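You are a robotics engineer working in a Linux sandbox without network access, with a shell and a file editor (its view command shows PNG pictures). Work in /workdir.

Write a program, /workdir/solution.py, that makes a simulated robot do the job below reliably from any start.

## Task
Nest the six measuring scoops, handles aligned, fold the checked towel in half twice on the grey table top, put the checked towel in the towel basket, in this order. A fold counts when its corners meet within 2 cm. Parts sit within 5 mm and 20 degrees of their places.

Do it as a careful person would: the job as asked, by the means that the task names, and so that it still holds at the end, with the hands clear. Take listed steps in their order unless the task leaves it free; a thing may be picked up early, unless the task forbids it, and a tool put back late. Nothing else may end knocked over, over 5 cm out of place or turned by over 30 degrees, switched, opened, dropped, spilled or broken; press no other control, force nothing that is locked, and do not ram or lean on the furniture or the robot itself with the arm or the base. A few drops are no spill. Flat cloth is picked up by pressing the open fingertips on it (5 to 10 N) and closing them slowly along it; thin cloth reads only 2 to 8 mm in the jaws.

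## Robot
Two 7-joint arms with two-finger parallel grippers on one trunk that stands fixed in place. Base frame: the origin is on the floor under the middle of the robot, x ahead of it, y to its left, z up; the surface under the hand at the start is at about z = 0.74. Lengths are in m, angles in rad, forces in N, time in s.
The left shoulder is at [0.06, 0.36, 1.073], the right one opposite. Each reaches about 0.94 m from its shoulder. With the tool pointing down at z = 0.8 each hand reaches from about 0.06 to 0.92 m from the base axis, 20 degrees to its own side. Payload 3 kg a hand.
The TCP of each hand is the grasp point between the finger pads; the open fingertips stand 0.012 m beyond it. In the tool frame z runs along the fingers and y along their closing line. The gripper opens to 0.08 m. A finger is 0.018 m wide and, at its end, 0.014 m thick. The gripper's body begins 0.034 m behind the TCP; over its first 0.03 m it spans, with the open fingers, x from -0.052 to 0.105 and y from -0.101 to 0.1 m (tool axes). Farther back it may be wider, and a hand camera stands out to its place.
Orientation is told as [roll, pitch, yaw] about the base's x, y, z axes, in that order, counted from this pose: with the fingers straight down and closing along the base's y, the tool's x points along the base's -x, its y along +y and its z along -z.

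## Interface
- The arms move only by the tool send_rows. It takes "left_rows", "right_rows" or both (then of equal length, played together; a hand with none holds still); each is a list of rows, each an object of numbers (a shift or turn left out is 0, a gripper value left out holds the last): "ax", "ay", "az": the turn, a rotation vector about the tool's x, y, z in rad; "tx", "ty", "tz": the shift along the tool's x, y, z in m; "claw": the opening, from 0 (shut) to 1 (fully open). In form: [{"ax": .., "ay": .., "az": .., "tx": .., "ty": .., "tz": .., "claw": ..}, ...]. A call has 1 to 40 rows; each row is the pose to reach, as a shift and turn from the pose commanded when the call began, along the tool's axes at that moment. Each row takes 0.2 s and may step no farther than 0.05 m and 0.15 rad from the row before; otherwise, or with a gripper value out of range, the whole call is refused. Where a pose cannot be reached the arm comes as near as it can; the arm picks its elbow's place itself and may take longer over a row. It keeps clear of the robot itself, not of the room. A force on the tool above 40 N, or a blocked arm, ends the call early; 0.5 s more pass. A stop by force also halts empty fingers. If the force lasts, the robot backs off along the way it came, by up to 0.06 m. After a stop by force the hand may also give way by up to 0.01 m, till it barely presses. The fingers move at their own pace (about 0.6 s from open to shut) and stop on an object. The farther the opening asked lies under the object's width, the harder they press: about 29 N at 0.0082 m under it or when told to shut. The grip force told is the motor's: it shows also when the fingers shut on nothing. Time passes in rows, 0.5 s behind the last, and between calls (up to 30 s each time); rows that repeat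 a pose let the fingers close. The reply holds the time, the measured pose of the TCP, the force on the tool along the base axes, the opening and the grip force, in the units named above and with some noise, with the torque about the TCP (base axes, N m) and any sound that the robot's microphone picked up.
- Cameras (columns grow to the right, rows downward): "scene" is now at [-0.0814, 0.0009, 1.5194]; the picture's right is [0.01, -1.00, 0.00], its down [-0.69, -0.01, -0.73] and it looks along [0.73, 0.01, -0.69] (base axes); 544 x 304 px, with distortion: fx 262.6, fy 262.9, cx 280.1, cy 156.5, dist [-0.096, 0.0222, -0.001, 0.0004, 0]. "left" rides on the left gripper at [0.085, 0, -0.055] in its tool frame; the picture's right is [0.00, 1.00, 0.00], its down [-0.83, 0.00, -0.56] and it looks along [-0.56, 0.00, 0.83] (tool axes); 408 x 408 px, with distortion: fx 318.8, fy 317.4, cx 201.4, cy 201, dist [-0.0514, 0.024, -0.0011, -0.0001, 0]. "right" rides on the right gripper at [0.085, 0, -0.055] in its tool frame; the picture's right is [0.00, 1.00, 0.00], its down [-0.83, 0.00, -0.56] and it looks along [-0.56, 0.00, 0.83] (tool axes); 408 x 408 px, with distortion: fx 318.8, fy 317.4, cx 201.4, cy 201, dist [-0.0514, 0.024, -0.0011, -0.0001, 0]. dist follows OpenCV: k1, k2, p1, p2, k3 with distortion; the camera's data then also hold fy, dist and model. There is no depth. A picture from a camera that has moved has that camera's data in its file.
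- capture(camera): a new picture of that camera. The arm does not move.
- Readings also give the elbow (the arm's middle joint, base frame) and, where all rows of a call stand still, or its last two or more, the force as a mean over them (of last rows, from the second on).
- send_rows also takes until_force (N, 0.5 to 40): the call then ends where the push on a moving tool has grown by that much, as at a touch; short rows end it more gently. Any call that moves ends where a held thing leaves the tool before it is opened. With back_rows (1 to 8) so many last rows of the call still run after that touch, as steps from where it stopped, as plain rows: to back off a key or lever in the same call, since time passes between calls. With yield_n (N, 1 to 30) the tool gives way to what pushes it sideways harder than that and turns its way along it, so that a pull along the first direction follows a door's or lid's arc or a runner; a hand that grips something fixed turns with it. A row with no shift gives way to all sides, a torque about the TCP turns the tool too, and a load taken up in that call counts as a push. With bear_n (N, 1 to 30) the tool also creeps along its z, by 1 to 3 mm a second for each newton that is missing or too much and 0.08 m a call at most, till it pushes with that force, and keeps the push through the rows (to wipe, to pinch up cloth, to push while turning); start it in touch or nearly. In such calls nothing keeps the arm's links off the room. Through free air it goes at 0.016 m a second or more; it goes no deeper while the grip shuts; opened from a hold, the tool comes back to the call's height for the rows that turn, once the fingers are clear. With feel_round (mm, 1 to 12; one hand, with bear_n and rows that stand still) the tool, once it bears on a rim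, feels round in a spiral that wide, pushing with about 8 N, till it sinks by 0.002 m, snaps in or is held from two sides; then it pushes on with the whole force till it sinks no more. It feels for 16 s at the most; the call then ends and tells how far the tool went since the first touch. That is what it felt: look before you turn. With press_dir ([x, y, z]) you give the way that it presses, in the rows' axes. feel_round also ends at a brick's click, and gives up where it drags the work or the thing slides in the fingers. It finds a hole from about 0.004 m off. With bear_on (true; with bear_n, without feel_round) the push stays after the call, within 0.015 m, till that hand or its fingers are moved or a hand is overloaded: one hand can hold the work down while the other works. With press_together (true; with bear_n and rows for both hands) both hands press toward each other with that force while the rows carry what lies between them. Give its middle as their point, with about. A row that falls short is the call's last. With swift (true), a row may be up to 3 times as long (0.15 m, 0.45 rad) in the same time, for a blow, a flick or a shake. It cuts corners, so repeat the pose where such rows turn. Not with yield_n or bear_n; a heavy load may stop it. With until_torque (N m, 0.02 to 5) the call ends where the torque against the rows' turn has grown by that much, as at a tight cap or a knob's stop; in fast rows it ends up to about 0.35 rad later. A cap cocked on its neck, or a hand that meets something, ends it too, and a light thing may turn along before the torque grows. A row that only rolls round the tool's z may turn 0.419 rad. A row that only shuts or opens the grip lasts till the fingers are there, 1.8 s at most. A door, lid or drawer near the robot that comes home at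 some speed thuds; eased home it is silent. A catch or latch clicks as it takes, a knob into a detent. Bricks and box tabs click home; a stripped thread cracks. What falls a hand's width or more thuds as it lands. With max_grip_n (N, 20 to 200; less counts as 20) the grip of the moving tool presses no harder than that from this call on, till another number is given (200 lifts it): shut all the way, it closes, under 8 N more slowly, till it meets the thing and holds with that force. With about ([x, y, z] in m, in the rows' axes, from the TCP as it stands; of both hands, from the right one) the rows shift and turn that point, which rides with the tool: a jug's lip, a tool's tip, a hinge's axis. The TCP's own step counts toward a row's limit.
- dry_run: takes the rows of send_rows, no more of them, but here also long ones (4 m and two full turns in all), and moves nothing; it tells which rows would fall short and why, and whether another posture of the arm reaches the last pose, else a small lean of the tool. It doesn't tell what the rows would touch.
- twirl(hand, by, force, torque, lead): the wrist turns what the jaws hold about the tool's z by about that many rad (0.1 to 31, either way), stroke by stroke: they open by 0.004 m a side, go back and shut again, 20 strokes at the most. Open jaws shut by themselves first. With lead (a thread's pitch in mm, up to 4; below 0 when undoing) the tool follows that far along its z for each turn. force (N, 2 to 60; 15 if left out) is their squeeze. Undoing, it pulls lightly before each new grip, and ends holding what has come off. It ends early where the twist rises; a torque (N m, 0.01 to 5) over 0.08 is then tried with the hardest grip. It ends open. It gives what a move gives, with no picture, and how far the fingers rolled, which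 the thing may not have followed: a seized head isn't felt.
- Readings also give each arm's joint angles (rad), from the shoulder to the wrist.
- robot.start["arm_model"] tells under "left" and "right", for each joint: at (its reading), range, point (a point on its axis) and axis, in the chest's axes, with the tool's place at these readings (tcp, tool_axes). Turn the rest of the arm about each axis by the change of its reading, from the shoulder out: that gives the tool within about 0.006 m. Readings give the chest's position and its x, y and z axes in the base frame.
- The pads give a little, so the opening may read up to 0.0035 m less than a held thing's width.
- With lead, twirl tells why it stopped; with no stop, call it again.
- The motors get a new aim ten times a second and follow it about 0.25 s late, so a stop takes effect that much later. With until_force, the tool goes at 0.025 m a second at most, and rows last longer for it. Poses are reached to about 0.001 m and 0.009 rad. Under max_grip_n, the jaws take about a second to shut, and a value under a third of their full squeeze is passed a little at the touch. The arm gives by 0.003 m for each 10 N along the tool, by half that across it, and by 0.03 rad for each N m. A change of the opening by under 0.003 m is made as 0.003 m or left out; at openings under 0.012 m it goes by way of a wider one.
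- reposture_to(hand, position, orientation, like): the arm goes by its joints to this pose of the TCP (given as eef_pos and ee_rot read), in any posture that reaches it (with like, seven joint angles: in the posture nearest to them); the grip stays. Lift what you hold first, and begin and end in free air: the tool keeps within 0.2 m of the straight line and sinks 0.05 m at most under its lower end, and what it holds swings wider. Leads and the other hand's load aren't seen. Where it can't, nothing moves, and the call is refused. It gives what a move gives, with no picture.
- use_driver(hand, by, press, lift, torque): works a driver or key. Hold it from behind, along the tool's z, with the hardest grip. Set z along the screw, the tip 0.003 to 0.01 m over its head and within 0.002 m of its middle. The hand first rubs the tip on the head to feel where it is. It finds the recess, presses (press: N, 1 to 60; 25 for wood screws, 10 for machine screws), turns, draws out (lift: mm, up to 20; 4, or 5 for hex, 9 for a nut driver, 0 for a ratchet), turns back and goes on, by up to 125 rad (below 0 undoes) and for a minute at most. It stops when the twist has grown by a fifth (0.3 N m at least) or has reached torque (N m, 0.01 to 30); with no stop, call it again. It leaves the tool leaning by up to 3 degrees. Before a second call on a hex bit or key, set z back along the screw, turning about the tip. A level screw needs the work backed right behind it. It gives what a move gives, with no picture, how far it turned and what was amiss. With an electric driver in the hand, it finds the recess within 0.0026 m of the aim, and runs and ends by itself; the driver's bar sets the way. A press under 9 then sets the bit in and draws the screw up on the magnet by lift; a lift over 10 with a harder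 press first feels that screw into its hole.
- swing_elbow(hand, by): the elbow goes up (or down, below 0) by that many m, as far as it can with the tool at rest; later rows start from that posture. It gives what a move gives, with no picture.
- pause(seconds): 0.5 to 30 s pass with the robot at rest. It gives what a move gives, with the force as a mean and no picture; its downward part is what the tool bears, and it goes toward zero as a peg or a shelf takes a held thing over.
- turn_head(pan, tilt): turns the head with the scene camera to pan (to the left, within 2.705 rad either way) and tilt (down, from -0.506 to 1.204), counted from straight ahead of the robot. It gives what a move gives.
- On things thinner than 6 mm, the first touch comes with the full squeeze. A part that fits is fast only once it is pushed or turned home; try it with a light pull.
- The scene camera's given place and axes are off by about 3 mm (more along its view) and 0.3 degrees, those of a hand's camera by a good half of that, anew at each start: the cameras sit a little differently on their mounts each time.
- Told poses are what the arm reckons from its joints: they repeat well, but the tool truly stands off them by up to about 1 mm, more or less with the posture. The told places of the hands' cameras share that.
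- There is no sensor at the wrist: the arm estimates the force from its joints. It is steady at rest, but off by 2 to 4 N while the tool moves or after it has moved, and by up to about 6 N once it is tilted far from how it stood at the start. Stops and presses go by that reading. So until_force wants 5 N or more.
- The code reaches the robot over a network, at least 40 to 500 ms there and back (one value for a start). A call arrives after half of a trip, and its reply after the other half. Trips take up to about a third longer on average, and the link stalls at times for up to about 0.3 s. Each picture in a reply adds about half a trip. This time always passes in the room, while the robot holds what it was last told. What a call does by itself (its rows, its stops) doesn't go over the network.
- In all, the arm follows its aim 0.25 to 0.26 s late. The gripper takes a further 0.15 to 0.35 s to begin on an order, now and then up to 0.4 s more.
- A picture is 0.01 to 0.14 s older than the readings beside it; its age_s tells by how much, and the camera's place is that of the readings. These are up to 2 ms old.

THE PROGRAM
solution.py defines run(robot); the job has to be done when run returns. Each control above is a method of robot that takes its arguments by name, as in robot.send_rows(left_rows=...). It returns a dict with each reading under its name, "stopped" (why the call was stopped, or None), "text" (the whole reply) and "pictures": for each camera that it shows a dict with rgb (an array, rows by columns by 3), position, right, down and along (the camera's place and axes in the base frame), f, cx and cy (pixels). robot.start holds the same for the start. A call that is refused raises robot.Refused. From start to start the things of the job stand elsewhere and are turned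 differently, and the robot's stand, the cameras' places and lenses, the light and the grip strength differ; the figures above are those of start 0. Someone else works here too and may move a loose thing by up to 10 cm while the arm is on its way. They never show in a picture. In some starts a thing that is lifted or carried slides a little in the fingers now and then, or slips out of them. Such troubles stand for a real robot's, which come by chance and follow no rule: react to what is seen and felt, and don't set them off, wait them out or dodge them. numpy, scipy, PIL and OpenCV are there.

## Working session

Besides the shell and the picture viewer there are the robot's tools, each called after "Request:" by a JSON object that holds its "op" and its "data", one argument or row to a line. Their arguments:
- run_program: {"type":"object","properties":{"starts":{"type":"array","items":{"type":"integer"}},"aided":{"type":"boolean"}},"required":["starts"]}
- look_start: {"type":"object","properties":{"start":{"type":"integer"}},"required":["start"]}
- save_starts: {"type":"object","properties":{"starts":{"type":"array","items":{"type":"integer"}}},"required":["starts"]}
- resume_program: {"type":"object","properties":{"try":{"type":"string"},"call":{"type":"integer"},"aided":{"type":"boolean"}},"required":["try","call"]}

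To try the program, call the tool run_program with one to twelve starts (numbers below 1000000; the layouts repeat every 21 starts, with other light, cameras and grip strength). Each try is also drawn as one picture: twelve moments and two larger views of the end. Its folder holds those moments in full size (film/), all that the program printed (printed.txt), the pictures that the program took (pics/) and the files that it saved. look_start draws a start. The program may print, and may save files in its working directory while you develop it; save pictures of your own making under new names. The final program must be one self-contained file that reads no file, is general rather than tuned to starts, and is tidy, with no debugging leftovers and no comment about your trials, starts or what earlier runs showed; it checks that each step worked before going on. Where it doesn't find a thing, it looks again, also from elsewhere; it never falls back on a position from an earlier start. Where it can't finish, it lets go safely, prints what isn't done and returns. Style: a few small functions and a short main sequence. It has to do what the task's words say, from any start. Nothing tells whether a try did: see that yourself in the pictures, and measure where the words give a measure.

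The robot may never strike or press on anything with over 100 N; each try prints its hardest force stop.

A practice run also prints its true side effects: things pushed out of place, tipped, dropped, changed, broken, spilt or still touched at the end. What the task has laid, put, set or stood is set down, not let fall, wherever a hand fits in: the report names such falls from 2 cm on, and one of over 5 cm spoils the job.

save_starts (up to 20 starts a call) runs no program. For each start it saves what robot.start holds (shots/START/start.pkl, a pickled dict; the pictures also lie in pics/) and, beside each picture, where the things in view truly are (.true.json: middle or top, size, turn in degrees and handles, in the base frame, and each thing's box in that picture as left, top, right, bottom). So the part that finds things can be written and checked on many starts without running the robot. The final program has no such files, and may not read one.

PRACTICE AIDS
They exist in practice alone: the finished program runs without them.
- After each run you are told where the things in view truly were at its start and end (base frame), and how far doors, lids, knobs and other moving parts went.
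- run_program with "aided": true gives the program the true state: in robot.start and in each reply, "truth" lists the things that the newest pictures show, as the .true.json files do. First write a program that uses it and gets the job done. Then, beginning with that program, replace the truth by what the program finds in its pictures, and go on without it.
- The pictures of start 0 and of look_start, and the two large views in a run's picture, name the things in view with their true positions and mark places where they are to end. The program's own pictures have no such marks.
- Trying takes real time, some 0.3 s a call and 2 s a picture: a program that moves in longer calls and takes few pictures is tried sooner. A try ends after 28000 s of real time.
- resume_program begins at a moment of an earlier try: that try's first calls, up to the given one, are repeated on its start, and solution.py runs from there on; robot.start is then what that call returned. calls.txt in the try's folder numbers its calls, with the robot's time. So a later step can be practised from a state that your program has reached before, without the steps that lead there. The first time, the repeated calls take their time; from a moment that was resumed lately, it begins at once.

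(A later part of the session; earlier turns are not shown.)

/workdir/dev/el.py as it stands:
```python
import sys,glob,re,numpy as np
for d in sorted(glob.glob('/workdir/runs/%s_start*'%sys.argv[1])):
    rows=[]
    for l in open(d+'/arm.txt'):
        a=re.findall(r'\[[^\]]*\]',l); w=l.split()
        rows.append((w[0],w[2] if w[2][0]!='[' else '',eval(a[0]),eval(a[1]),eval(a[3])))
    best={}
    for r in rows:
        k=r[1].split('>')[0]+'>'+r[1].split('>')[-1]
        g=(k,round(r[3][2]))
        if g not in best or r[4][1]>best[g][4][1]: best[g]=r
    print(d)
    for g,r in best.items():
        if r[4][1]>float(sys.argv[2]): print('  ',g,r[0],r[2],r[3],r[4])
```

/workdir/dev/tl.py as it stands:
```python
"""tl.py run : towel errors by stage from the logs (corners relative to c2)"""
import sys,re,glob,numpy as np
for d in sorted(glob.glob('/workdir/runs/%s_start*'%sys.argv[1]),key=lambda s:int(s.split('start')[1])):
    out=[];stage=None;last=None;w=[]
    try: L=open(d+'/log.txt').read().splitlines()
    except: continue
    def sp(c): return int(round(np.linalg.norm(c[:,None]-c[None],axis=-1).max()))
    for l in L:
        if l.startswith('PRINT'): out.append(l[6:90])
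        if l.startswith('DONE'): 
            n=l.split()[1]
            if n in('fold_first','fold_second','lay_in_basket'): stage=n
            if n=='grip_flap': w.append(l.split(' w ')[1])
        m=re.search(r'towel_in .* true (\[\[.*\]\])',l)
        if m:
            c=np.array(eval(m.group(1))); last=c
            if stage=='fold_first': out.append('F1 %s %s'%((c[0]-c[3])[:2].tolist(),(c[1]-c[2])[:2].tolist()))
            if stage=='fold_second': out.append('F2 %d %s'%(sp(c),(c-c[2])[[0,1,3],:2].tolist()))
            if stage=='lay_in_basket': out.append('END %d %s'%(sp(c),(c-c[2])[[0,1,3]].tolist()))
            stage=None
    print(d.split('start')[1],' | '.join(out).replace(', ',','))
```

Request:
{"op": "run_program", "data": {
  "starts": [0,1,2,3,4,5,6,7,8,9,10,11],
  "aided": true
}}

```text
start 0: the program ran to its end; ended at 342 s after 181 calls; force stops 0; side effects: none; picture: runs/036_start0/film.png
truly, at the start (base frame, m): orange measuring scoop middle [0.735, 0.281, 0.769], turned 90.0 degrees; yellow measuring scoop middle [0.835, 0.276, 0.769], turned 90.0 degrees; purple measuring scoop middle [0.785, 0.358, 0.769], turned -90.0 degrees; red measuring scoop middle [0.677, 0.362, 0.769], turned -90.0 degrees; blue measuring scoop middle [0.589, 0.373, 0.768], turned -90.0 degrees; checked towel middle [0.725, -0.074, 0.741], its own corners [[0.55, 0.135, 0.741], [0.577, -0.287, 0.741], [0.893, -0.277, 0.741], [0.866, 0.145, 0.742]], 100% lying open; grey table top top [0.78, -0.06, 0.74], turned -90.0 degrees; towel basket top [0.723, -0.44, 0.744], turned -90.0 degrees; teal measuring scoop middle [0.625, 0.285, 0.769], turned 90.0 degrees; door lever middle [0.389, 0.622, 1.021], turned to -0.0 degrees (shut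 0.0, open 40.0); draining tray middle [0.723, 0.315, 0.747], turned -90.0 degrees
truly, at the end (base frame, m): orange measuring scoop middle [0.625, 0.287, 0.773], turned 90.0 degrees; yellow measuring scoop middle [0.624, 0.288, 0.777], turned 92.0 degrees; purple measuring scoop middle [0.626, 0.289, 0.781], turned 90.0 degrees; red measuring scoop middle [0.622, 0.291, 0.784], turned 96.0 degrees; blue measuring scoop middle [0.624, 0.291, 0.788], turned 93.0 degrees; checked towel middle [0.732, -0.431, 0.75], its own corners [[0.626, -0.362, 0.746], [0.636, -0.363, 0.748], [0.63, -0.364, 0.75], [0.633, -0.361, 0.745]], 26% lying open; grey table top top [0.78, -0.06, 0.74], turned -90.0 degrees; towel basket top [0.723, -0.44, 0.744], turned -90.0 degrees; teal measuring scoop middle [0.625, 0.285, 0.769], turned 90.0 degrees; draining tray middle [0.723, 0.315, 0.747], turned -90.0 degrees; door lever middle [0.389, 0.622, 1.021], turned to -0.0 degrees (shut 0.0, open 40.0); towel basket middle [0.723, -0.44, 0.76], turned -90.0 degrees
truly, parts that move: door lever turns from 0 (shut) to 40 (open) degrees: -0 at the start, -0 to -0 on the way, -0 at the end

start 1: the program ran to its end; ended at 417 s after 183 calls; force stops 0; side effects: none; picture: runs/036_start1/film.png
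truly, at the start (base frame, m): orange measuring scoop middle [0.735, 0.231, 0.769], turned 90.0 degrees; yellow measuring scoop middle [0.835, 0.226, 0.769], turned 90.0 degrees; purple measuring scoop middle [0.785, 0.308, 0.769], turned -90.0 degrees; red measuring scoop middle [0.677, 0.312, 0.769], turned -90.0 degrees; blue measuring scoop middle [0.589, 0.323, 0.768], turned -90.0 degrees; checked towel middle [0.723, -0.104, 0.741], its own corners [[0.556, 0.112, 0.741], [0.567, -0.311, 0.741], [0.883, -0.314, 0.741], [0.872, 0.11, 0.742]], 100% lying open; grey table top top [0.78, -0.11, 0.74], turned -90.0 degrees; towel basket top [0.723, -0.49, 0.744], turned -90.0 degrees; teal measuring scoop middle [0.625, 0.235, 0.769], turned 90.0 degrees; door lever middle [0.389, 0.572, 1.021], turned to -0.0 degrees (shut 0.0, open 40.0); draining tray middle [0.723, 0.265, 0.747], turned -90.0 degrees
truly, at the end (base frame, m): orange measuring scoop middle [0.624, 0.234, 0.773], turned 92.0 degrees; yellow measuring scoop middle [0.625, 0.235, 0.777], turned 94.0 degrees; purple measuring scoop middle [0.625, 0.236, 0.781], turned 91.0 degrees; red measuring scoop middle [0.619, 0.237, 0.784], turned 98.0 degrees; blue measuring scoop middle [0.62, 0.237, 0.788], turned 97.0 degrees; checked towel middle [0.728, -0.485, 0.748], its own corners [[0.626, -0.414, 0.746], [0.63, -0.418, 0.748], [0.626, -0.413, 0.749], [0.629, -0.411, 0.745]], 27% lying open; grey table top top [0.78, -0.11, 0.74], turned -90.0 degrees; towel basket top [0.723, -0.49, 0.744], turned -90.0 degrees; teal measuring scoop middle [0.625, 0.231, 0.769], turned 90.0 degrees; draining tray middle [0.723, 0.265, 0.747], turned -90.0 degrees; door lever middle [0.389, 0.572, 1.021],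 turned to -0.0 degrees (shut 0.0, open 40.0); towel basket middle [0.723, -0.49, 0.76], turned -90.0 degrees
truly, parts that move: door lever turns from 0 (shut) to 40 (open) degrees: -0 at the start, -0 to -0 on the way, -0 at the end

start 2: the program ran to its end; ended at 296 s after 151 calls; force stops 0; side effects: panel door leaf is still touched; picture: runs/036_start2/film.png
truly, at the start (base frame, m): orange measuring scoop middle [0.735, 0.231, 0.769], turned 90.0 degrees; yellow measuring scoop middle [0.835, 0.226, 0.769], turned 90.0 degrees; purple measuring scoop middle [0.785, 0.308, 0.769], turned -90.0 degrees; red measuring scoop middle [0.677, 0.312, 0.769], turned -90.0 degrees; blue measuring scoop middle [0.589, 0.323, 0.768], turned -90.0 degrees; checked towel middle [0.782, -0.121, 0.741], its own corners [[0.616, 0.095, 0.741], [0.626, -0.328, 0.741], [0.942, -0.331, 0.741], [0.932, 0.092, 0.742]], 100% lying open; grey table top top [0.78, -0.11, 0.74], turned -90.0 degrees; towel basket top [0.723, -0.49, 0.744], turned -90.0 degrees; teal measuring scoop middle [0.625, 0.235, 0.769], turned 90.0 degrees; draining tray middle [0.723, 0.265, 0.747], turned -90.0 degrees; door lever middle [0.389, 0.572, 1.021], turned to -0.0 degrees (shut 0.0, open 40.0)
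truly, at the end (base frame, m): orange measuring scoop middle [0.626, 0.239, 0.773], turned 89.0 degrees; yellow measuring scoop middle [0.623, 0.24, 0.777], turned 91.0 degrees; purple measuring scoop middle [0.622, 0.239, 0.781], turned 92.0 degrees; red measuring scoop middle [0.621, 0.241, 0.784], turned 92.0 degrees; blue measuring scoop middle [0.625, 0.242, 0.788], turned 88.0 degrees; checked towel middle [0.62, -0.05, 0.745], its own corners [[0.724, -0.118, 0.741], [0.722, -0.126, 0.743], [0.729, -0.126, 0.744], [0.715, -0.12, 0.741]], 27% lying open; grey table top top [0.78, -0.11, 0.74], turned -90.0 degrees; towel basket top [0.723, -0.49, 0.744], turned -90.0 degrees; teal measuring scoop middle [0.625, 0.235, 0.769], turned 90.0 degrees; draining tray middle [0.723, 0.265, 0.747], turned -90.0 degrees; towel basket middle [0.723, -0.49, 0.76], turned -90.0 degrees
truly, parts that move: door lever turns from 0 (shut) to 40 (open) degrees: -0 at the start, -0 to -0 on the way, -0 at the end
Not done: folding the towel and putting it in its basket (stopped in row 11 (left hand): the arm was blocked; the commanded pose is now the measured one).

start 3: the program ran to its end; ended at 385 s after 181 calls; force stops 0; side effects: none; picture: runs/036_start3/film.png
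truly, at the start (base frame, m): orange measuring scoop middle [0.735, 0.281, 0.769], turned 90.0 degrees; yellow measuring scoop middle [0.835, 0.276, 0.769], turned 90.0 degrees; purple measuring scoop middle [0.785, 0.358, 0.769], turned -90.0 degrees; red measuring scoop middle [0.677, 0.362, 0.769], turned -90.0 degrees; blue measuring scoop middle [0.589, 0.373, 0.768], turned -90.0 degrees; checked towel middle [0.726, -0.04, 0.741], its own corners [[0.548, 0.167, 0.741], [0.581, -0.255, 0.741], [0.897, -0.241, 0.741], [0.864, 0.181, 0.742]], 100% lying open; grey table top top [0.78, -0.06, 0.74], turned -90.0 degrees; towel basket top [0.723, -0.44, 0.744], turned -90.0 degrees; teal measuring scoop middle [0.625, 0.285, 0.769], turned 90.0 degrees; door lever middle [0.389, 0.622, 1.021], turned to -0.0 degrees (shut 0.0, open 40.0); draining tray middle [0.723, 0.315, 0.747], turned -90.0 degrees
truly, at the end (base frame, m): orange measuring scoop middle [0.624, 0.287, 0.773], turned 91.0 degrees; yellow measuring scoop middle [0.625, 0.288, 0.777], turned 90.0 degrees; purple measuring scoop middle [0.625, 0.29, 0.781], turned 91.0 degrees; blue measuring scoop middle [0.628, 0.292, 0.788], turned 87.0 degrees; checked towel middle [0.724, -0.438, 0.748], its own corners [[0.619, -0.371, 0.746], [0.631, -0.368, 0.749], [0.623, -0.364, 0.75], [0.629, -0.36, 0.745]], 28% lying open; grey table top top [0.78, -0.06, 0.74], turned -90.0 degrees; towel basket top [0.723, -0.44, 0.744], turned -90.0 degrees; teal measuring scoop middle [0.625, 0.285, 0.769], turned 90.0 degrees; draining tray middle [0.723, 0.315, 0.747], turned -90.0 degrees; door lever middle [0.389, 0.622, 1.021], turned to -0.0 degrees (shut 0.0, open 40.0); towel basket middle [0.723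, -0.44, 0.76], turned -90.0 degrees
truly, parts that move: door lever turns from 0 (shut) to 40 (open) degrees: -0 at the start, -0 to -0 on the way, -0 at the end

start 4: the program ran to its end; ended at 382 s after 183 calls; force stops 0; side effects: none; picture: runs/036_start4/film.png
truly, at the start (base frame, m): orange measuring scoop middle [0.735, 0.231, 0.769], turned 90.0 degrees; yellow measuring scoop middle [0.835, 0.226, 0.769], turned 90.0 degrees; purple measuring scoop middle [0.785, 0.308, 0.769], turned -90.0 degrees; red measuring scoop middle [0.677, 0.312, 0.769], turned -90.0 degrees; blue measuring scoop middle [0.589, 0.323, 0.768], turned -90.0 degrees; checked towel middle [0.704, -0.132, 0.741], its own corners [[0.529, 0.077, 0.741], [0.556, -0.345, 0.741], [0.872, -0.335, 0.741], [0.845, 0.087, 0.742]], 100% lying open; grey table top top [0.78, -0.11, 0.74], turned -90.0 degrees; towel basket top [0.723, -0.49, 0.744], turned -90.0 degrees; door lever middle [0.389, 0.572, 1.021], turned to -0.0 degrees (shut 0.0, open 40.0); teal measuring scoop middle [0.625, 0.235, 0.769], turned 90.0 degrees; draining tray middle [0.723, 0.265, 0.747], turned -90.0 degrees
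truly, at the end (base frame, m): orange measuring scoop middle [0.627, 0.229, 0.773], turned 91.0 degrees; yellow measuring scoop middle [0.628, 0.232, 0.777], turned 93.0 degrees; purple measuring scoop middle [0.625, 0.234, 0.781], turned 93.0 degrees; red measuring scoop middle [0.623, 0.236, 0.784], turned 97.0 degrees; blue measuring scoop middle [0.621, 0.236, 0.788], turned 97.0 degrees; checked towel middle [0.729, -0.485, 0.749], its own corners [[0.621, -0.422, 0.746], [0.632, -0.414, 0.748], [0.626, -0.413, 0.75], [0.631, -0.418, 0.745]], 26% lying open; grey table top top [0.78, -0.11, 0.74], turned -90.0 degrees; towel basket top [0.723, -0.49, 0.744], turned -90.0 degrees; teal measuring scoop middle [0.626, 0.23, 0.769], turned 90.0 degrees; draining tray middle [0.723, 0.265, 0.747], turned -90.0 degrees; door lever middle [0.389, 0.572, 1.021], turned to -0.0 degrees (shut 0.0, open 40.0); towel basket middle [0.723, -0.49, 0.76], turned -90.0 degrees
truly, parts that move: door lever turns from 0 (shut) to 40 (open) degrees: -0 at the start, -0 to -0 on the way, -0 at the end

start 5: the program ran to its end; ended at 394 s after 183 calls; force stops 0; side effects: none; picture: runs/036_start5/film.png
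truly, at the start (base frame, m): orange measuring scoop middle [0.735, 0.281, 0.769], turned 90.0 degrees; yellow measuring scoop middle [0.835, 0.276, 0.769], turned 90.0 degrees; purple measuring scoop middle [0.785, 0.358, 0.769], turned -90.0 degrees; red measuring scoop middle [0.677, 0.362, 0.769], turned -90.0 degrees; blue measuring scoop middle [0.589, 0.373, 0.768], turned -90.0 degrees; checked towel middle [0.777, -0.064, 0.741], its own corners [[0.618, 0.157, 0.741], [0.614, -0.266, 0.741], [0.93, -0.279, 0.741], [0.933, 0.145, 0.742]], 100% lying open; grey table top top [0.78, -0.06, 0.74], turned -90.0 degrees; towel basket top [0.723, -0.44, 0.744], turned -90.0 degrees; door lever middle [0.389, 0.622, 1.021], turned to -0.0 degrees (shut 0.0, open 40.0); teal measuring scoop middle [0.625, 0.285, 0.769], turned 90.0 degrees; draining tray middle [0.723, 0.315, 0.747], turned -90.0 degrees
truly, at the end (base frame, m): orange measuring scoop middle [0.625, 0.288, 0.773], turned 90.0 degrees; yellow measuring scoop middle [0.625, 0.29, 0.777], turned 90.0 degrees; purple measuring scoop middle [0.625, 0.289, 0.781], turned 90.0 degrees; red measuring scoop middle [0.626, 0.292, 0.784], turned 85.0 degrees; blue measuring scoop middle [0.625, 0.292, 0.788], turned 87.0 degrees; checked towel middle [0.731, -0.434, 0.749], its own corners [[0.624, -0.369, 0.746], [0.632, -0.368, 0.748], [0.624, -0.367, 0.749], [0.633, -0.363, 0.745]], 27% lying open; grey table top top [0.78, -0.06, 0.74], turned -90.0 degrees; towel basket top [0.723, -0.44, 0.744], turned -90.0 degrees; teal measuring scoop middle [0.625, 0.285, 0.769], turned 90.0 degrees; draining tray middle [0.723, 0.315, 0.747], turned -90.0 degrees; door lever middle [0.389, 0.622, 1.021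], turned to -0.0 degrees (shut 0.0, open 40.0); towel basket middle [0.723, -0.44, 0.76], turned -90.0 degrees
truly, parts that move: door lever turns from 0 (shut) to 40 (open) degrees: -0 at the start, -0 to -0 on the way, -0 at the end

start 6: the program ran to its end; ended at 399 s after 181 calls; force stops 0; side effects: none; picture: runs/036_start6/film.png
truly, at the start (base frame, m): orange measuring scoop middle [0.735, 0.331, 0.769], turned 90.0 degrees; yellow measuring scoop middle [0.835, 0.326, 0.769], turned 90.0 degrees; purple measuring scoop middle [0.785, 0.408, 0.769], turned -90.0 degrees; red measuring scoop middle [0.677, 0.412, 0.769], turned -90.0 degrees; blue measuring scoop middle [0.589, 0.423, 0.768], turned -90.0 degrees; checked towel middle [0.699, -0.012, 0.741], its own corners [[0.515, 0.189, 0.741], [0.561, -0.232, 0.741], [0.876, -0.207, 0.741], [0.83, 0.213, 0.742]], 100% lying open; grey table top top [0.78, -0.01, 0.74], turned -90.0 degrees; towel basket top [0.723, -0.39, 0.744], turned -90.0 degrees; door lever middle [0.389, 0.672, 1.021], turned to -0.0 degrees (shut 0.0, open 40.0); teal measuring scoop middle [0.625, 0.335, 0.769], turned 90.0 degrees; draining tray middle [0.723, 0.365, 0.747], turned -90.0 degrees; door middle [0.1, 0.672, 0.999], turned to 0.0 degrees (shut 0.0, open 100.0)
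truly, at the end (base frame, m): orange measuring scoop middle [0.623, 0.337, 0.773], turned 95.0 degrees; yellow measuring scoop middle [0.622, 0.34, 0.777], turned 97.0 degrees; purple measuring scoop middle [0.622, 0.339, 0.781], turned 97.0 degrees; red measuring scoop middle [0.622, 0.34, 0.784], turned 98.0 degrees; blue measuring scoop middle [0.623, 0.341, 0.788], turned 95.0 degrees; checked towel middle [0.724, -0.388, 0.748], its own corners [[0.622, -0.316, 0.746], [0.629, -0.323, 0.748], [0.627, -0.312, 0.75], [0.626, -0.31, 0.746]], 27% lying open; grey table top top [0.78, -0.01, 0.74], turned -90.0 degrees; towel basket top [0.723, -0.39, 0.744], turned -90.0 degrees; teal measuring scoop middle [0.625, 0.335, 0.769], turned 90.0 degrees; draining tray middle [0.723, 0.365, 0.747], turned -90.0 degrees; door lever middle [0.389, 0.672, 1.021], turned to -0.0 degrees (shut 0.0, open 40.0); towel basket middle [0.723, -0.39, 0.76], turned -90.0 degrees
truly, parts that move: door lever turns from 0 (shut) to 40 (open) degrees: -0 at the start, -0 to -0 on the way, -0 at the end; door turns from 0 (shut) to 100 (open) degrees: 0 at the start, 0 to 0 on the way, 0 at the end

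start 7: the program ran to its end; ended at 366 s after 185 calls; force stops 0; side effects: none; picture: runs/036_start7/film.png
truly, at the start (base frame, m): orange measuring scoop middle [0.735, 0.381, 0.769], turned 90.0 degrees; yellow measuring scoop middle [0.835, 0.377, 0.769], turned 90.0 degrees; purple measuring scoop middle [0.785, 0.458, 0.769], turned -90.0 degrees; red measuring scoop middle [0.677, 0.462, 0.769], turned -90.0 degrees; blue measuring scoop middle [0.589, 0.473, 0.768], turned -90.0 degrees; checked towel middle [0.706, 0.058, 0.741], its own corners [[0.524, 0.261, 0.741], [0.566, -0.16, 0.741], [0.881, -0.139, 0.741], [0.839, 0.282, 0.742]], 100% lying open; grey table top top [0.78, 0.04, 0.74], turned -90.0 degrees; towel basket top [0.723, -0.34, 0.744], turned -90.0 degrees; teal measuring scoop middle [0.625, 0.386, 0.769], turned 90.0 degrees; towel basket middle [0.723, -0.34, 0.76], turned -90.0 degrees; door lever middle [0.389, 0.722, 1.021], turned to -0.0 degrees (shut 0.0, open 40.0); draining tray middle [0.723, 0.415, 0.747], turned -90.0 degrees
truly, at the end (base frame, m): orange measuring scoop middle [0.624, 0.389, 0.773], turned 93.0 degrees; yellow measuring scoop middle [0.623, 0.39, 0.777], turned 94.0 degrees; purple measuring scoop middle [0.623, 0.39, 0.781], turned 91.0 degrees; red measuring scoop middle [0.619, 0.392, 0.784], turned 101.0 degrees; blue measuring scoop middle [0.627, 0.392, 0.788], turned 83.0 degrees; checked towel middle [0.724, -0.336, 0.749], its own corners [[0.619, -0.263, 0.747], [0.632, -0.266, 0.748], [0.626, -0.262, 0.75], [0.626, -0.259, 0.746]], 27% lying open; grey table top top [0.78, 0.04, 0.74], turned -90.0 degrees; towel basket top [0.723, -0.34, 0.744], turned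 -90.0 degrees; teal measuring scoop middle [0.625, 0.386, 0.769], turned 90.0 degrees; draining tray middle [0.723, 0.415, 0.747], turned -90.0 degrees; door lever middle [0.389, 0.722, 1.021], turned to -0.0 degrees (shut 0.0, open 40.0); towel basket middle [0.723, -0.34, 0.76], turned -90.0 degrees
truly, parts that move: door lever turns from 0 (shut) to 40 (open) degrees: -0 at the start, -0 to -0 on the way, -0 at the end

start 8: the program ran to its end; ended at 345 s after 183 calls; force stops 0; side effects: none; picture: runs/036_start8/film.png
truly, at the start (base frame, m): orange measuring scoop middle [0.735, 0.381, 0.769], turned 90.0 degrees; yellow measuring scoop middle [0.835, 0.377, 0.769], turned 90.0 degrees; purple measuring scoop middle [0.785, 0.458, 0.769], turned -90.0 degrees; red measuring scoop middle [0.677, 0.462, 0.769], turned -90.0 degrees; blue measuring scoop middle [0.589, 0.473, 0.768], turned -90.0 degrees; checked towel middle [0.767, 0.025, 0.741], its own corners [[0.6, 0.241, 0.741], [0.611, -0.182, 0.741], [0.927, -0.184, 0.741], [0.916, 0.239, 0.742]], 100% lying open; grey table top top [0.78, 0.04, 0.74], turned -90.0 degrees; towel basket top [0.723, -0.34, 0.744], turned -90.0 degrees; towel basket middle [0.723, -0.34, 0.76], turned -90.0 degrees; door lever middle [0.389, 0.722, 1.021], turned to -0.0 degrees (shut 0.0, open 40.0); teal measuring scoop middle [0.625, 0.386, 0.769], turned 90.0 degrees; draining tray middle [0.723, 0.415, 0.747], turned -90.0 degrees
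truly, at the end (base frame, m): orange measuring scoop middle [0.625, 0.388, 0.773], turned 89.0 degrees; yellow measuring scoop middle [0.625, 0.39, 0.777], turned 88.0 degrees; purple measuring scoop middle [0.624, 0.389, 0.781], turned 89.0 degrees; red measuring scoop middle [0.625, 0.391, 0.784], turned 84.0 degrees; blue measuring scoop middle [0.626, 0.392, 0.788], turned 85.0 degrees; checked towel middle [0.727, -0.334, 0.749], its own corners [[0.622, -0.262, 0.746], [0.635, -0.26, 0.748], [0.627, -0.26, 0.749], [0.631, -0.256, 0.745]], 27% lying open; grey table top top [0.78, 0.04, 0.74], turned -90.0 degrees; towel basket top [0.723, -0.34, 0.744], turned -90.0 degrees; teal measuring scoop middle [0.625, 0.385, 0.769], turned 90.0 degrees; draining tray middle [0.723, 0.415, 0.747], turned -90.0 degrees; door lever middle [0.389, 0.722, 1.021], turned to -0.0 degrees (shut 0.0, open 40.0); towel basket middle [0.723, -0.34, 0.76], turned -90.0 degrees
truly, parts that move: door lever turns from 0 (shut) to 40 (open) degrees: -0 at the start, -0 to -0 on the way, -0 at the end

start 9: the program ran to its end; ended at 382 s after 205 calls; force stops 0; side effects: none; picture: runs/036_start9/film.png
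truly, at the start (base frame, m): orange measuring scoop middle [0.735, 0.331, 0.769], turned 90.0 degrees; yellow measuring scoop middle [0.835, 0.326, 0.769], turned 90.0 degrees; purple measuring scoop middle [0.785, 0.408, 0.769], turned -90.0 degrees; red measuring scoop middle [0.677, 0.412, 0.769], turned -90.0 degrees; blue measuring scoop middle [0.589, 0.423, 0.768], turned -90.0 degrees; checked towel middle [0.691, 0.009, 0.741], its own corners [[0.515, 0.217, 0.741], [0.544, -0.205, 0.741], [0.86, -0.193, 0.741], [0.831, 0.229, 0.742]], 100% lying open; grey table top top [0.78, -0.01, 0.74], turned -90.0 degrees; towel basket top [0.723, -0.39, 0.744], turned -90.0 degrees; door lever middle [0.389, 0.672, 1.021], turned to -0.0 degrees (shut 0.0, open 40.0); teal measuring scoop middle [0.625, 0.335, 0.769], turned 90.0 degrees; draining tray middle [0.723, 0.365, 0.747], turned -90.0 degrees; towel basket middle [0.723, -0.39, 0.76], turned -90.0 degrees
truly, at the end (base frame, m): orange measuring scoop middle [0.625, 0.337, 0.773], turned 92.0 degrees; yellow measuring scoop middle [0.623, 0.339, 0.777], turned 94.0 degrees; purple measuring scoop middle [0.624, 0.338, 0.781], turned 95.0 degrees; red measuring scoop middle [0.62, 0.341, 0.784], turned 101.0 degrees; blue measuring scoop middle [0.58, 0.422, 0.768], turned -90.0 degrees; checked towel middle [0.726, -0.382, 0.749], its own corners [[0.617, -0.316, 0.746], [0.629, -0.317, 0.748], [0.625, -0.315, 0.75], [0.623, -0.313, 0.746]], 27% lying open; grey table top top [0.78, -0.01, 0.74], turned -90.0 degrees; towel basket top [0.723, -0.39, 0.744], turned -90.0 degrees; teal measuring scoop middle [0.625, 0.335, 0.769], turned 90.0 degrees; draining tray middle [0.723, 0.365, 0.747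], turned -90.0 degrees; door lever middle [0.389, 0.672, 1.021], turned to -0.0 degrees (shut 0.0, open 40.0); towel basket middle [0.723, -0.39, 0.76], turned -90.0 degrees
truly, parts that move: door lever turns from 0 (shut) to 40 (open) degrees: -0 at the start, -0 to -0 on the way, -0 at the end
Trying to nest the blue scoop: the fingers met something.
Trying to nest the blue scoop: the fingers met something.
Trying to nest the blue scoop: the fingers met something.
Trying to nest the blue scoop: the fingers met something.
Not done: nesting the scoops (could not nest the blue scoop).

start 10: the program ran to its end; ended at 451 s after 208 calls; force stops 0; side effects: none; picture: runs/036_start10/film.png
truly, at the start (base frame, m): orange measuring scoop middle [0.735, 0.231, 0.769], turned 90.0 degrees; yellow measuring scoop middle [0.835, 0.227, 0.769], turned 90.0 degrees; purple measuring scoop middle [0.785, 0.308, 0.769], turned -90.0 degrees; red measuring scoop middle [0.677, 0.312, 0.769], turned -90.0 degrees; blue measuring scoop middle [0.589, 0.323, 0.768], turned -90.0 degrees; checked towel middle [0.696, -0.115, 0.741], its own corners [[0.52, 0.094, 0.741], [0.549, -0.329, 0.741], [0.865, -0.317, 0.741], [0.836, 0.105, 0.742]], 100% lying open; grey table top top [0.78, -0.11, 0.74], turned -90.0 degrees; towel basket top [0.723, -0.49, 0.744], turned -90.0 degrees; door lever middle [0.389, 0.572, 1.021], turned to -0.0 degrees (shut 0.0, open 40.0); teal measuring scoop middle [0.625, 0.236, 0.769], turned 90.0 degrees; draining tray middle [0.723, 0.265, 0.747], turned -90.0 degrees; towel basket middle [0.723, -0.49, 0.76], turned -90.0 degrees
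truly, at the end (base frame, m): orange measuring scoop middle [0.624, 0.24, 0.773], turned 90.0 degrees; yellow measuring scoop middle [0.626, 0.24, 0.777], turned 91.0 degrees; purple measuring scoop middle [0.625, 0.242, 0.781], turned 91.0 degrees; red measuring scoop middle [0.621, 0.241, 0.784], turned 97.0 degrees; blue measuring scoop middle [0.623, 0.241, 0.788], turned 90.0 degrees; checked towel middle [0.726, -0.479, 0.749], its own corners [[0.617, -0.414, 0.746], [0.629, -0.414, 0.749], [0.623, -0.413, 0.75], [0.627, -0.411, 0.745]], 26% lying open; grey table top top [0.78, -0.11, 0.74], turned -90.0 degrees; towel basket top [0.723, -0.49, 0.744], turned -90.0 degrees; teal measuring scoop middle [0.625, 0.236, 0.769], turned 90.0 degrees; draining tray middle [0.723, 0.265, 0.747], turned -90.0 degrees; door lever middle [0.389, 0.572, 1.021], turned to -0.0 degrees (shut 0.0, open 40.0); towel basket middle [0.723, -0.49, 0.76], turned -90.0 degrees
truly, parts that move: door lever turns from 0 (shut) to 40 (open) degrees: -0 at the start, -0 to -0 on the way, -0 at the end
Trying to nest the blue scoop: it does not go in.

start 11: the program ran to its end; ended at 382 s after 181 calls; force stops 0; side effects: none; picture: runs/036_start11/film.png
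truly, at the start (base frame, m): orange measuring scoop middle [0.735, 0.231, 0.769], turned 90.0 degrees; yellow measuring scoop middle [0.835, 0.226, 0.769], turned 90.0 degrees; purple measuring scoop middle [0.785, 0.308, 0.769], turned -90.0 degrees; red measuring scoop middle [0.677, 0.312, 0.769], turned -90.0 degrees; blue measuring scoop middle [0.589, 0.323, 0.768], turned -90.0 degrees; checked towel middle [0.709, -0.113, 0.741], its own corners [[0.544, 0.104, 0.741], [0.551, -0.319, 0.741], [0.868, -0.324, 0.741], [0.86, 0.099, 0.742]], 100% lying open; grey table top top [0.78, -0.11, 0.74], turned -90.0 degrees; towel basket top [0.723, -0.49, 0.744], turned -90.0 degrees; teal measuring scoop middle [0.625, 0.235, 0.769], turned 90.0 degrees; door lever middle [0.389, 0.572, 1.021], turned to -0.0 degrees (shut 0.0, open 40.0); draining tray middle [0.723, 0.265, 0.747], turned -90.0 degrees
truly, at the end (base frame, m): orange measuring scoop middle [0.625, 0.239, 0.773], turned 93.0 degrees; yellow measuring scoop middle [0.626, 0.239, 0.777], turned 91.0 degrees; purple measuring scoop middle [0.624, 0.239, 0.781], turned 91.0 degrees; blue measuring scoop middle [0.619, 0.242, 0.788], turned 97.0 degrees; checked towel middle [0.725, -0.486, 0.749], its own corners [[0.622, -0.417, 0.745], [0.634, -0.407, 0.748], [0.624, -0.408, 0.748], [0.634, -0.412, 0.745]], 27% lying open; grey table top top [0.78, -0.11, 0.74], turned -90.0 degrees; towel basket top [0.723, -0.49, 0.744], turned -90.0 degrees; teal measuring scoop middle [0.625, 0.235, 0.769], turned 90.0 degrees; draining tray middle [0.723, 0.265, 0.747], turned -90.0 degrees; door lever middle [0.389, 0.572, 1.021], turned to -0.0 degrees (shut 0.0, open 40.0); towel basket middle [0.723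, -0.49, 0.76], turned -90.0 degrees
truly, parts that move: door lever turns from 0 (shut) to 40 (open) degrees: -0 at the start, -0 to -0 on the way, -0 at the end
```

```bash
cd /workdir && python3 dev/tl.py 036; for s in 0 1 2 3 4 5 6 7 8 9 10 11; do echo -n "$s: "; grep NESTED runs/036_start$s/log.txt | tail -1; done; python3 dev/el.py 036 0.385; tail -12 runs/036_start2/log.txt; tail -14 runs/036_start2/arm.txt
```

```text
0 F1 [2,7] [2,14] | F2 13 [[-4,-2],[-8,-1],[-12,0]] | END 10 [[-4,2,-4],[6,1,-2],[3,3,-5]]
1 F1 [0,5] [-8,8] | F2 10 [[-3,1],[-5,3],[-9,1]] | END 8 [[0,-1,-3],[4,-5,-1],[3,2,-4]]
2 F1 [-2,8] [-2,13] | Not done: folding the towel and putting it in its basket (stopped in row 11 (left ha
3 F1 [-10,9] [-6,14] | F2 16 [[1,10],[-8,4],[-11,-1]] | END 15 [[-4,-7,-4],[8,-4,-1],[6,4,-5]]
4 F1 [-2,10] [0,15] | F2 13 [[1,9],[-8,0],[-10,5]] | END 14 [[-5,-9,-4],[6,-1,-2],[5,-5,-5]]
5 F1 [-6,8] [-4,13] | F2 16 [[-4,5],[-9,3],[-16,-1]] | END 11 [[0,-2,-3],[8,-1,-1],[9,4,-4]]
6 F1 [-4,6] [-10,10] | F2 10 [[1,4],[-3,9],[-7,0]] | END 13 [[-5,-4,-4],[2,-11,-2],[-1,2,-4]]
7 F1 [-2,5] [-4,10] | F2 8 [[4,3],[-4,5],[-2,1]] | END 13 [[-7,-1,-3],[6,-4,-2],[0,3,-4]]
8 F1 [-6,10] [0,15] | F2 13 [[-2,3],[-10,0],[-13,-2]] | END 13 [[-5,-2,-3],[8,0,-1],[4,4,-4]]
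9 Trying to nest the blue scoop: the fingers met something. | Trying to nest the blue scoop: the fingers met something. | Trying to nest the blue scoop: the fingers met something. | Trying to nest the blue scoop: the fingers met something. | Not done: nesting the scoops (could not nest the blue scoop). | F1 [2,7] [-2,9] | F2 8 [[3,3],[-5,2],[-5,4]] | END 12 [[-8,-1,-4],[4,-2,-2],[-2,2,-4]]
10 Trying to nest the blue scoop: it does not go in. | F1 [0,9] [-3,11] | F2 12 [[2,3],[-6,2],[-10,2]] | END 12 [[-6,-1,-4],[6,-1,-1],[4,2,-5]]
11 F1 [-4,11] [2,17] | F2 17 [[-3,11],[-12,-2],[-16,6]] | END 16 [[-2,-9,-3],[10,1,0],[10,-4,-3]]
0:   NESTED fan 5 [(0, 1, 4, 0), (0, 0, 8, 2), (1, -1, 11, 0), (0, 0, 15, 6), (1, -1, 19, 3)]
1:   NESTED fan 5 [(0, 2, 4, 2), (2, 1, 8, 4), (0, 1, 11, 1), (-2, 0, 15, 8), (-1, -1, 19, 7)]
2:   NESTED fan 5 [(1, 3, 4, -1), (-2, 2, 8, 1), (-2, 0, 11, 2), (-3, 0, 15, 2), (-1, 0, 19, -2)]
3:   NESTED fan 5 [(-1, 1, 4, 1), (0, 0, 8, 0), (0, 1, 11, 1), (1, 0, 15, -3), (1, 0, 19, -3)]
4:   NESTED fan 5 [(1, -2, 4, 1), (3, -1, 8, 3), (0, 0, 11, 3), (0, 0, 15, 7), (-1, -1, 19, 7)]
5:   NESTED fan 5 [(0, 2, 4, 0), (0, 2, 8, 0), (0, -1, 11, 0), (-1, 1, 15, -5), (-2, 0, 19, -3)]
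6:   NESTED fan 5 [(0, 1, 4, 5), (0, 2, 8, 7), (0, 0, 11, 7), (1, -1, 15, 8), (1, -1, 19, 5)]
7:   NESTED fan 5 [(0, 2, 4, 3), (0, 1, 8, 4), (-2, 0, 11, 1), (-1, 1, 15, 11), (-2, -1, 19, -7)]
8:   NESTED fan 5 [(0, 2, 4, -1), (-1, 2, 8, -2), (-1, 0, 11, -1), (-3, 0, 15, -6), (-2, 0, 19, -5)]
9:   NESTED False 5 [(1, 1, 4, 2), (0, 1, 8, 4), (1, -1, 11, 5), (0, 1, 15, 11), (-45, 139, -1, -180)]
10:   NESTED fan 5 [(-1, 3, 4, 0), (1, 1, 8, 1), (0, 2, 11, 1), (-1, -1, 15, 7), (-2, -3, 19, 0)]
11:   NESTED fan 5 [(1, 3, 4, 3), (1, 1, 8, 1), (-1, 0, 11, 1), (-3, 0, 15, 7), (-2, 0, 19, 7)]
/workdir/runs/036_start0
   ('nest_scoops>find_pile', -1) 42 [0.752, 0.378, 0.876] [0.04, 0.0, -1.44] [0.31, 0.41, 1.27]
   ('nest_scoops>add_scoop', -2) 44 [0.757, 0.384, 0.819] [0.05, 0.0, -1.58] [0.34, 0.42, 1.24]
   ('nest_scoops>lower', -2) 45 [0.757, 0.384, 0.819] [0.05, 0.0, -1.58] [0.34, 0.42, 1.24]
/workdir/runs/036_start1
   ('nest_scoops>find_pile', -1) 44 [0.748, 0.331, 0.875] [0.05, -0.0, -1.49] [0.32, 0.4, 1.27]
   ('nest_scoops>add_scoop', -2) 46 [0.758, 0.334, 0.82] [0.05, -0.0, -1.58] [0.34, 0.4, 1.24]
   ('nest_scoops>lower', -2) 47 [0.757, 0.336, 0.819] [0.06, 0.0, -1.58] [0.34, 0.4, 1.24]
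/workdir/runs/036_start10
   ('nest_scoops>find_pile', -1) 42 [0.754, 0.334, 0.876] [0.04, 0.0, -1.49] [0.32, 0.4, 1.27]
   ('nest_scoops>add_scoop', -2) 44 [0.762, 0.336, 0.819] [0.05, 0.0, -1.57] [0.34, 0.4, 1.24]
   ('nest_scoops>lower', -2) 45 [0.762, 0.336, 0.819] [0.05, 0.0, -1.58] [0.34, 0.4, 1.24]
/workdir/runs/036_start11
   ('nest_scoops>find_pile', -1) 42 [0.752, 0.334, 0.876] [0.05, 0.0, -1.49] [0.32, 0.39, 1.27]
   ('nest_scoops>add_scoop', -2) 44 [0.758, 0.336, 0.818] [0.05, 0.0, -1.57] [0.34, 0.4, 1.24]
   ('nest_scoops>lower', -2) 45 [0.758, 0.335, 0.818] [0.05, 0.0, -1.57] [0.34, 0.4, 1.24]
   ('is_folded_twice>park_left', 0) 149 [0.613, 0.285, 0.98] [0.0, -0.0, 0.5] [0.19, 0.4, 1.37]
   ('is_folded_twice>survey', 0) 150 [0.614, 0.285, 0.98] [0.0, -0.0, 0.5] [0.19, 0.4, 1.37]
   ('lay_in_basket>slide', 0) 152 [0.613, 0.285, 0.981] [0.0, -0.0, 0.5] [0.19, 0.4, 1.37]
   ('lay_in_basket>survey', 0) 156 [0.613, 0.285, 0.98] [0.0, -0.0, 0.5] [0.19, 0.4, 1.37]
   ('lay_in_basket>lay_in_basket', 0) 166 [0.613, 0.284, 0.981] [0.0, -0.0, 0.5] [0.19, 0.4, 1.37]
   ('lay_in_basket>grip_flap', 0) 167 [0.613, 0.285, 0.981] [0.0, -0.0, 0.5] [0.19, 0.4, 1.37]
   ('is_in_basket>survey', 0) 178 [0.613, 0.285, 0.98] [0.0, -0.0, 0.5] [0.19, 0.4, 1.37]
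/workdir/runs/036_start2
   ('nest_scoops>find_pile', -2) 42 [0.752, 0.33, 0.876] [0.05, 0.0, -1.5] [0.32, 0.39, 1.27]
   ('nest_scoops>add_scoop', -2) 44 [0.758, 0.334, 0.819] [0.05, -0.0, -1.57] [0.34, 0.4, 1.24]
   ('nest_scoops>lower', -2) 45 [0.757, 0.334, 0.818] [0.05, 0.0, -1.58] [0.34, 0.4, 1.24]
   ('is_folded_twice>park_left', -1) 151 [0.638, 0.155, 0.951] [-0.16, 0.11, -0.57] [0.3, 0.45, 1.27]
/workdir/runs/036_start3
   ('nest_scoops>find_pile', -1) 42 [0.751, 0.378, 0.875] [0.05, 0.0, -1.49] [0.31, 0.41, 1.27]
   ('nest_scoops>add_scoop', -2) 44 [0.758, 0.383, 0.818] [0.05, -0.0, -1.58] [0.34, 0.42, 1.24]
   ('nest_scoops>lower', -2) 45 [0.759, 0.384, 0.818] [0.05, 0.0, -1.58] [0.34, 0.42, 1.24]
   ('nest_scoops>find_pile', -2) 58 [0.65, 0.383, 0.877] [0.05, 0.0, -1.5] [0.25, 0.39, 1.34]
/workdir/runs/036_start4
   ('nest_scoops>find_pile', -1) 42 [0.754, 0.332, 0.876] [0.04, -0.0, -1.49] [0.32, 0.4, 1.27]
   ('nest_scoops>add_scoop', -2) 44 [0.758, 0.335, 0.819] [0.05, 0.01, -1.58] [0.34, 0.4, 1.24]
   ('nest_scoops>lower', -2) 45 [0.759, 0.335, 0.819] [0.05, -0.0, -1.58] [0.34, 0.4, 1.24]
/workdir/runs/036_start5
   ('nest_scoops>find_pile', -1) 44 [0.752, 0.379, 0.878] [0.05, 0.0, -1.49] [0.31, 0.42, 1.27]
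   ('nest_scoops>add_scoop', -2) 46 [0.759, 0.384, 0.818] [0.05, 0.0, -1.57] [0.34, 0.43, 1.24]
   ('nest_scoops>lower', -2) 47 [0.759, 0.385, 0.818] [0.05, 0.0, -1.58] [0.34, 0.43, 1.24]
   ('nest_scoops>find_pile', -2) 60 [0.651, 0.384, 0.875] [0.05, -0.0, -1.5] [0.25, 0.4, 1.33]
/workdir/runs/036_start6
   ('nest_scoops>find_pile', -1) 42 [0.752, 0.431, 0.876] [0.05, 0.0, -1.49] [0.31, 0.44, 1.27]
   ('nest_scoops>add_scoop', -2) 44 [0.76, 0.439, 0.819] [0.06, 0.0, -1.58] [0.33, 0.44, 1.23]
   ('nest_scoops>lower', -2) 45 [0.76, 0.438, 0.819] [0.05, 0.0, -1.58] [0.33, 0.44, 1.23]
   ('nest_scoops>find_pile', -2) 74 [0.569, 0.453, 0.875] [0.05, -0.0, -1.54] [0.21, 0.39, 1.36]
/workdir/runs/036_start7
   ('nest_scoops>find_pile', -1) 42 [0.744, 0.474, 0.875] [0.04, -0.0, -1.39] [0.31, 0.44, 1.27]
   ('nest_scoops>find_pile', -2) 44 [0.758, 0.485, 0.875] [0.06, -0.0, -1.57] [0.31, 0.45, 1.26]
   ('nest_scoops>add_scoop', -2) 46 [0.759, 0.485, 0.819] [0.05, 0.01, -1.58] [0.33, 0.45, 1.23]
   ('nest_scoops>lower', -2) 47 [0.758, 0.485, 0.819] [0.05, -0.0, -1.58] [0.33, 0.45, 1.23]
   ('is_folded_twice>park_left', 1) 153 [0.612, 0.43, 0.98] [0.0, -0.0, 0.51] [0.18, 0.39, 1.38]
   ('is_folded_twice>survey', 0) 154 [0.612, 0.43, 0.979] [0.0, -0.0, 0.5] [0.18, 0.39, 1.38]
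   ('lay_in_basket>slide', 0) 156 [0.612, 0.43, 0.979] [0.0, -0.0, 0.5] [0.18, 0.39, 1.38]
   ('lay_in_basket>survey', 0) 160 [0.612, 0.43, 0.979] [0.0, -0.0, 0.5] [0.18, 0.39, 1.38]
   ('lay_in_basket>lay_in_basket', 0) 170 [0.612, 0.431, 0.98] [0.0, -0.0, 0.5] [0.18, 0.39, 1.38]
   ('lay_in_basket>grip_flap', 0) 171 [0.612, 0.431, 0.98] [0.0, 0.0, 0.5] [0.18, 0.39, 1.38]
   ('is_in_basket>survey', 0) 182 [0.612, 0.431, 0.98] [0.0, -0.0, 0.5] [0.18, 0.39, 1.38]
/workdir/runs/036_start8
   ('nest_scoops>find_pile', -1) 42 [0.75, 0.471, 0.876] [0.05, 0.0, -1.44] [0.31, 0.44, 1.27]
   ('nest_scoops>add_scoop', -2) 44 [0.758, 0.482, 0.819] [0.06, -0.0, -1.57] [0.33, 0.46, 1.23]
   ('nest_scoops>lower', -2) 45 [0.758, 0.483, 0.818] [0.05, -0.0, -1.58] [0.33, 0.46, 1.23]
   ('nest_scoops>find_pile', -2) 74 [0.573, 0.495, 0.876] [0.05, -0.0, -1.55] [0.21, 0.4, 1.36]
   ('is_folded_twice>park_left', 0) 151 [0.614, 0.429, 0.98] [0.0, -0.0, 0.5] [0.18, 0.39, 1.37]
   ('is_folded_twice>survey', 0) 152 [0.614, 0.429, 0.98] [0.0, -0.0, 0.5] [0.18, 0.39, 1.37]
   ('lay_in_basket>slide', 0) 154 [0.614, 0.429, 0.981] [0.0, -0.0, 0.5] [0.18, 0.39, 1.37]
   ('lay_in_basket>survey', 0) 158 [0.614, 0.429, 0.98] [0.0, -0.0, 0.5] [0.18, 0.39, 1.37]
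   ('lay_in_basket>lay_in_basket', 0) 168 [0.614, 0.429, 0.981] [0.0, -0.0, 0.5] [0.18, 0.39, 1.38]
   ('lay_in_basket>grip_flap', 0) 169 [0.613, 0.429, 0.981] [0.0, -0.0, 0.5] [0.18, 0.39, 1.37]
   ('is_in_basket>survey', 0) 180 [0.614, 0.429, 0.98] [0.0, -0.0, 0.5] [0.18, 0.39, 1.37]
/workdir/runs/036_start9
   ('nest_scoops>find_pile', -1) 42 [0.753, 0.431, 0.875] [0.04, -0.0, -1.44] [0.31, 0.44, 1.27]
   ('nest_scoops>add_scoop', -2) 44 [0.761, 0.439, 0.819] [0.05, 0.0, -1.58] [0.33, 0.45, 1.23]
   ('nest_scoops>lower', -2) 45 [0.76, 0.439, 0.818] [0.05, 0.0, -1.58] [0.33, 0.45, 1.23]
   ('nest_scoops>find_pile', -2) 84 [0.576, 0.457, 0.875] [0.05, -0.0, -1.59] [0.21, 0.4, 1.36]
  flat 29 t=248 towel_in [[25, 36], [28, -119], [431, -102], [429, 49]] [404, 154, 403, 150] true [[460, -104, 2], [43, -117, 3], [30, -119, 1], [452, -106, 2]] top 0.757
  flat 30 t=260 towel_in [[-13, 34], [-14, -120], [415, -126], [405, 32]] [418, 154, 429, 158] true [[419, -122, 2], [0, -120, 3], [-13, -121, 0], [410, -124, 2]] top 0.757
  corner 31 right [-17, -125] expected [-14, -120] [[419, -122, 2], [0, -120, 3], [-13, -121, 0], [410, -124, 2]]
  widths [0.0029, 0.0027]
DONE grip_flap call 143 t=276  w 0.0029 0.0027
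  widths [0.0029, 0.0027]
  widths [0.0029, 0.0027]
  corner 32 right [204, -127] expected [206, -131] [[211, -118, 3], [132, -128, 98], [132, -127, 107], [202, -120, 2]]
  widths [0.0029, 0.0027]
DONE fold_second call 150 t=293  w 0.0477 0.0479
  STOP 151 is_folded_twice>park_left stopped in row 11 (left hand): the arm was blocked; the commanded pose is now the measured
PRINT Not done: folding the towel and putting it in its basket (stopped in row 11 (left hand): the arm was blocked; the commanded pose is now the measured one).
135 259.5 fold_second>bring_to_edge>find_flat>survey [0.618, 0.278, 0.98] [0.0, 0.0, 0.5] 0.0477 [1.2, -0.2, -0.5] [0.18, 0.31, 1.37] [0.587, -0.042, 1.148] [-0.0, 0.59, -3.14] 0.08 [1.2, 1.3, -0.7] [0.12, -0.33, 1.39]
137 265.0 fold_second>fold_over>take_near_edge [0.525, 0.017, 0.87] [0.0, -0.15, -1.58] 0.0796 [0.1, 1.3, 1.7] [0.24, 0.3, 1.34] [0.525, -0.103, 0.87] [-0.0, -0.15, 1.57] 0.08 [2.0, 2.8, -2.9] [0.19, -0.25, 1.35]
139 266.8 fold_second>fold_over>take_near_edge>grip_flap [0.528, 0.015, 0.796] [0.36, -0.14, -1.6] 0.0796 [0.7, 1.2, 1.1] [0.24, 0.21, 1.3] [0.526, -0.111, 0.795] [-0.36, -0.14, 1.6] 0.08 [1.3, 0.7, -3.1] [0.25, -0.24, 1.31]
140 268.7 fold_second>fold_over>take_near_edge>grip_flap [0.542, 0.015, 0.744] [0.36, -0.14, -1.6] 0.0796 [1.4, 0.8, 0.9] [0.26, 0.18, 1.26] [0.541, -0.11, 0.744] [-0.36, -0.15, 1.6] 0.08 [1.3, -0.4, -1.6] [0.3, -0.25, 1.27]
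141 270.7 fold_second>fold_over>take_near_edge>grip_flap [0.547, 0.015, 0.769] [0.37, -0.15, -1.6] 0.0796 [-0.2, 0.9, -0.4] [0.26, 0.2, 1.27] [0.547, -0.111, 0.769] [-0.36, -0.14, 1.6] 0.08 [0.6, 0.7, 0.2] [0.27, -0.24, 1.29]
142 274.8 fold_second>fold_over>take_near_edge>grip_flap [0.516, 0.013, 0.759] [0.36, -0.15, -1.59] 0.0029 [2.8, 0.0, 3.7] [0.24, 0.18, 1.27] [0.515, -0.11, 0.76] [-0.37, -0.14, 1.6] 0.0027 [2.4, 1.7, 1.9] [0.28, -0.25, 1.28]
143 275.9 fold_second>fold_over>take_near_edge>grip_flap [0.515, 0.013, 0.782] [0.36, -0.15, -1.59] 0.0029 [1.7, 0.8, 0.6] [0.23, 0.19, 1.29] [0.516, -0.11, 0.782] [-0.36, -0.14, 1.6] 0.0027 [2.9, -0.2, -2.0] [0.26, -0.25, 1.3]
144 278.5 fold_second>fold_over>carry [0.37, 0.015, 0.861] [-0.0, -0.15, -1.57] 0.0029 [0.7, -1.7, 0.1] [0.17, 0.3, 1.37] [0.369, -0.112, 0.862] [0.0, -0.15, 1.57] 0.0027 [-0.8, 1.8, -4.5] [0.12, -0.31, 1.39]
145 283.9 fold_second>fold_over>carry [0.645, 0.007, 0.839] [0.0, -0.15, -1.57] 0.0029 [0.7, -0.3, 0.8] [0.33, 0.31, 1.25] [0.645, -0.12, 0.838] [-0.0, -0.15, 1.57] 0.0027 [1.3, 1.0, -0.3] [0.26, -0.22, 1.29]
147 287.6 fold_second>fold_over>carry [0.696, 0.011, 0.783] [-0.35, -0.15, -1.55] 0.0029 [-0.2, 0.6, 1.2] [0.38, 0.3, 1.1] [0.697, -0.115, 0.784] [0.35, -0.15, 1.54] 0.0027 [0.3, -0.5, -1.2] [0.34, -0.23, 1.18]
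148 290.4 fold_second>fold_over [0.718, 0.011, 0.783] [-0.36, -0.15, -1.55] 0.0477 [-0.7, 0.9, 0.4] [0.37, 0.26, 1.05] [0.721, -0.116, 0.783] [0.36, -0.14, 1.54] 0.0479 [1.1, -1.2, -2.1] [0.35, -0.24, 1.15]
149 291.9 fold_second>fold_over>withdraw [0.719, 0.012, 0.833] [-0.36, -0.15, -1.55] 0.0477 [0.0, 0.2, 1.8] [0.37, 0.27, 1.08] [0.72, -0.115, 0.833] [0.36, -0.15, 1.54] 0.0479 [0.5, -1.7, -1.1] [0.34, -0.24, 1.17]
150 293.4 fold_second>fold_over>withdraw [0.658, 0.041, 0.923] [-0.36, -0.15, -1.55] 0.0477 [-0.9, 0.0, 0.9] [0.37, 0.38, 1.18] [0.661, -0.146, 0.923] [0.36, -0.15, 1.54] 0.0479 [0.8, -0.3, -1.9] [0.29, -0.25, 1.28]
151 296.3 is_folded_twice>park_left [0.638, 0.155, 0.951] [-0.16, 0.11, -0.57] 0.0477 [0.9, -1.0, 1.2] [0.3, 0.45, 1.27] [0.66, -0.145, 0.922] [0.36, -0.15, 1.54] 0.0479 [1.6, -0.5, -2.7] [0.29, -0.25, 1.28]
```

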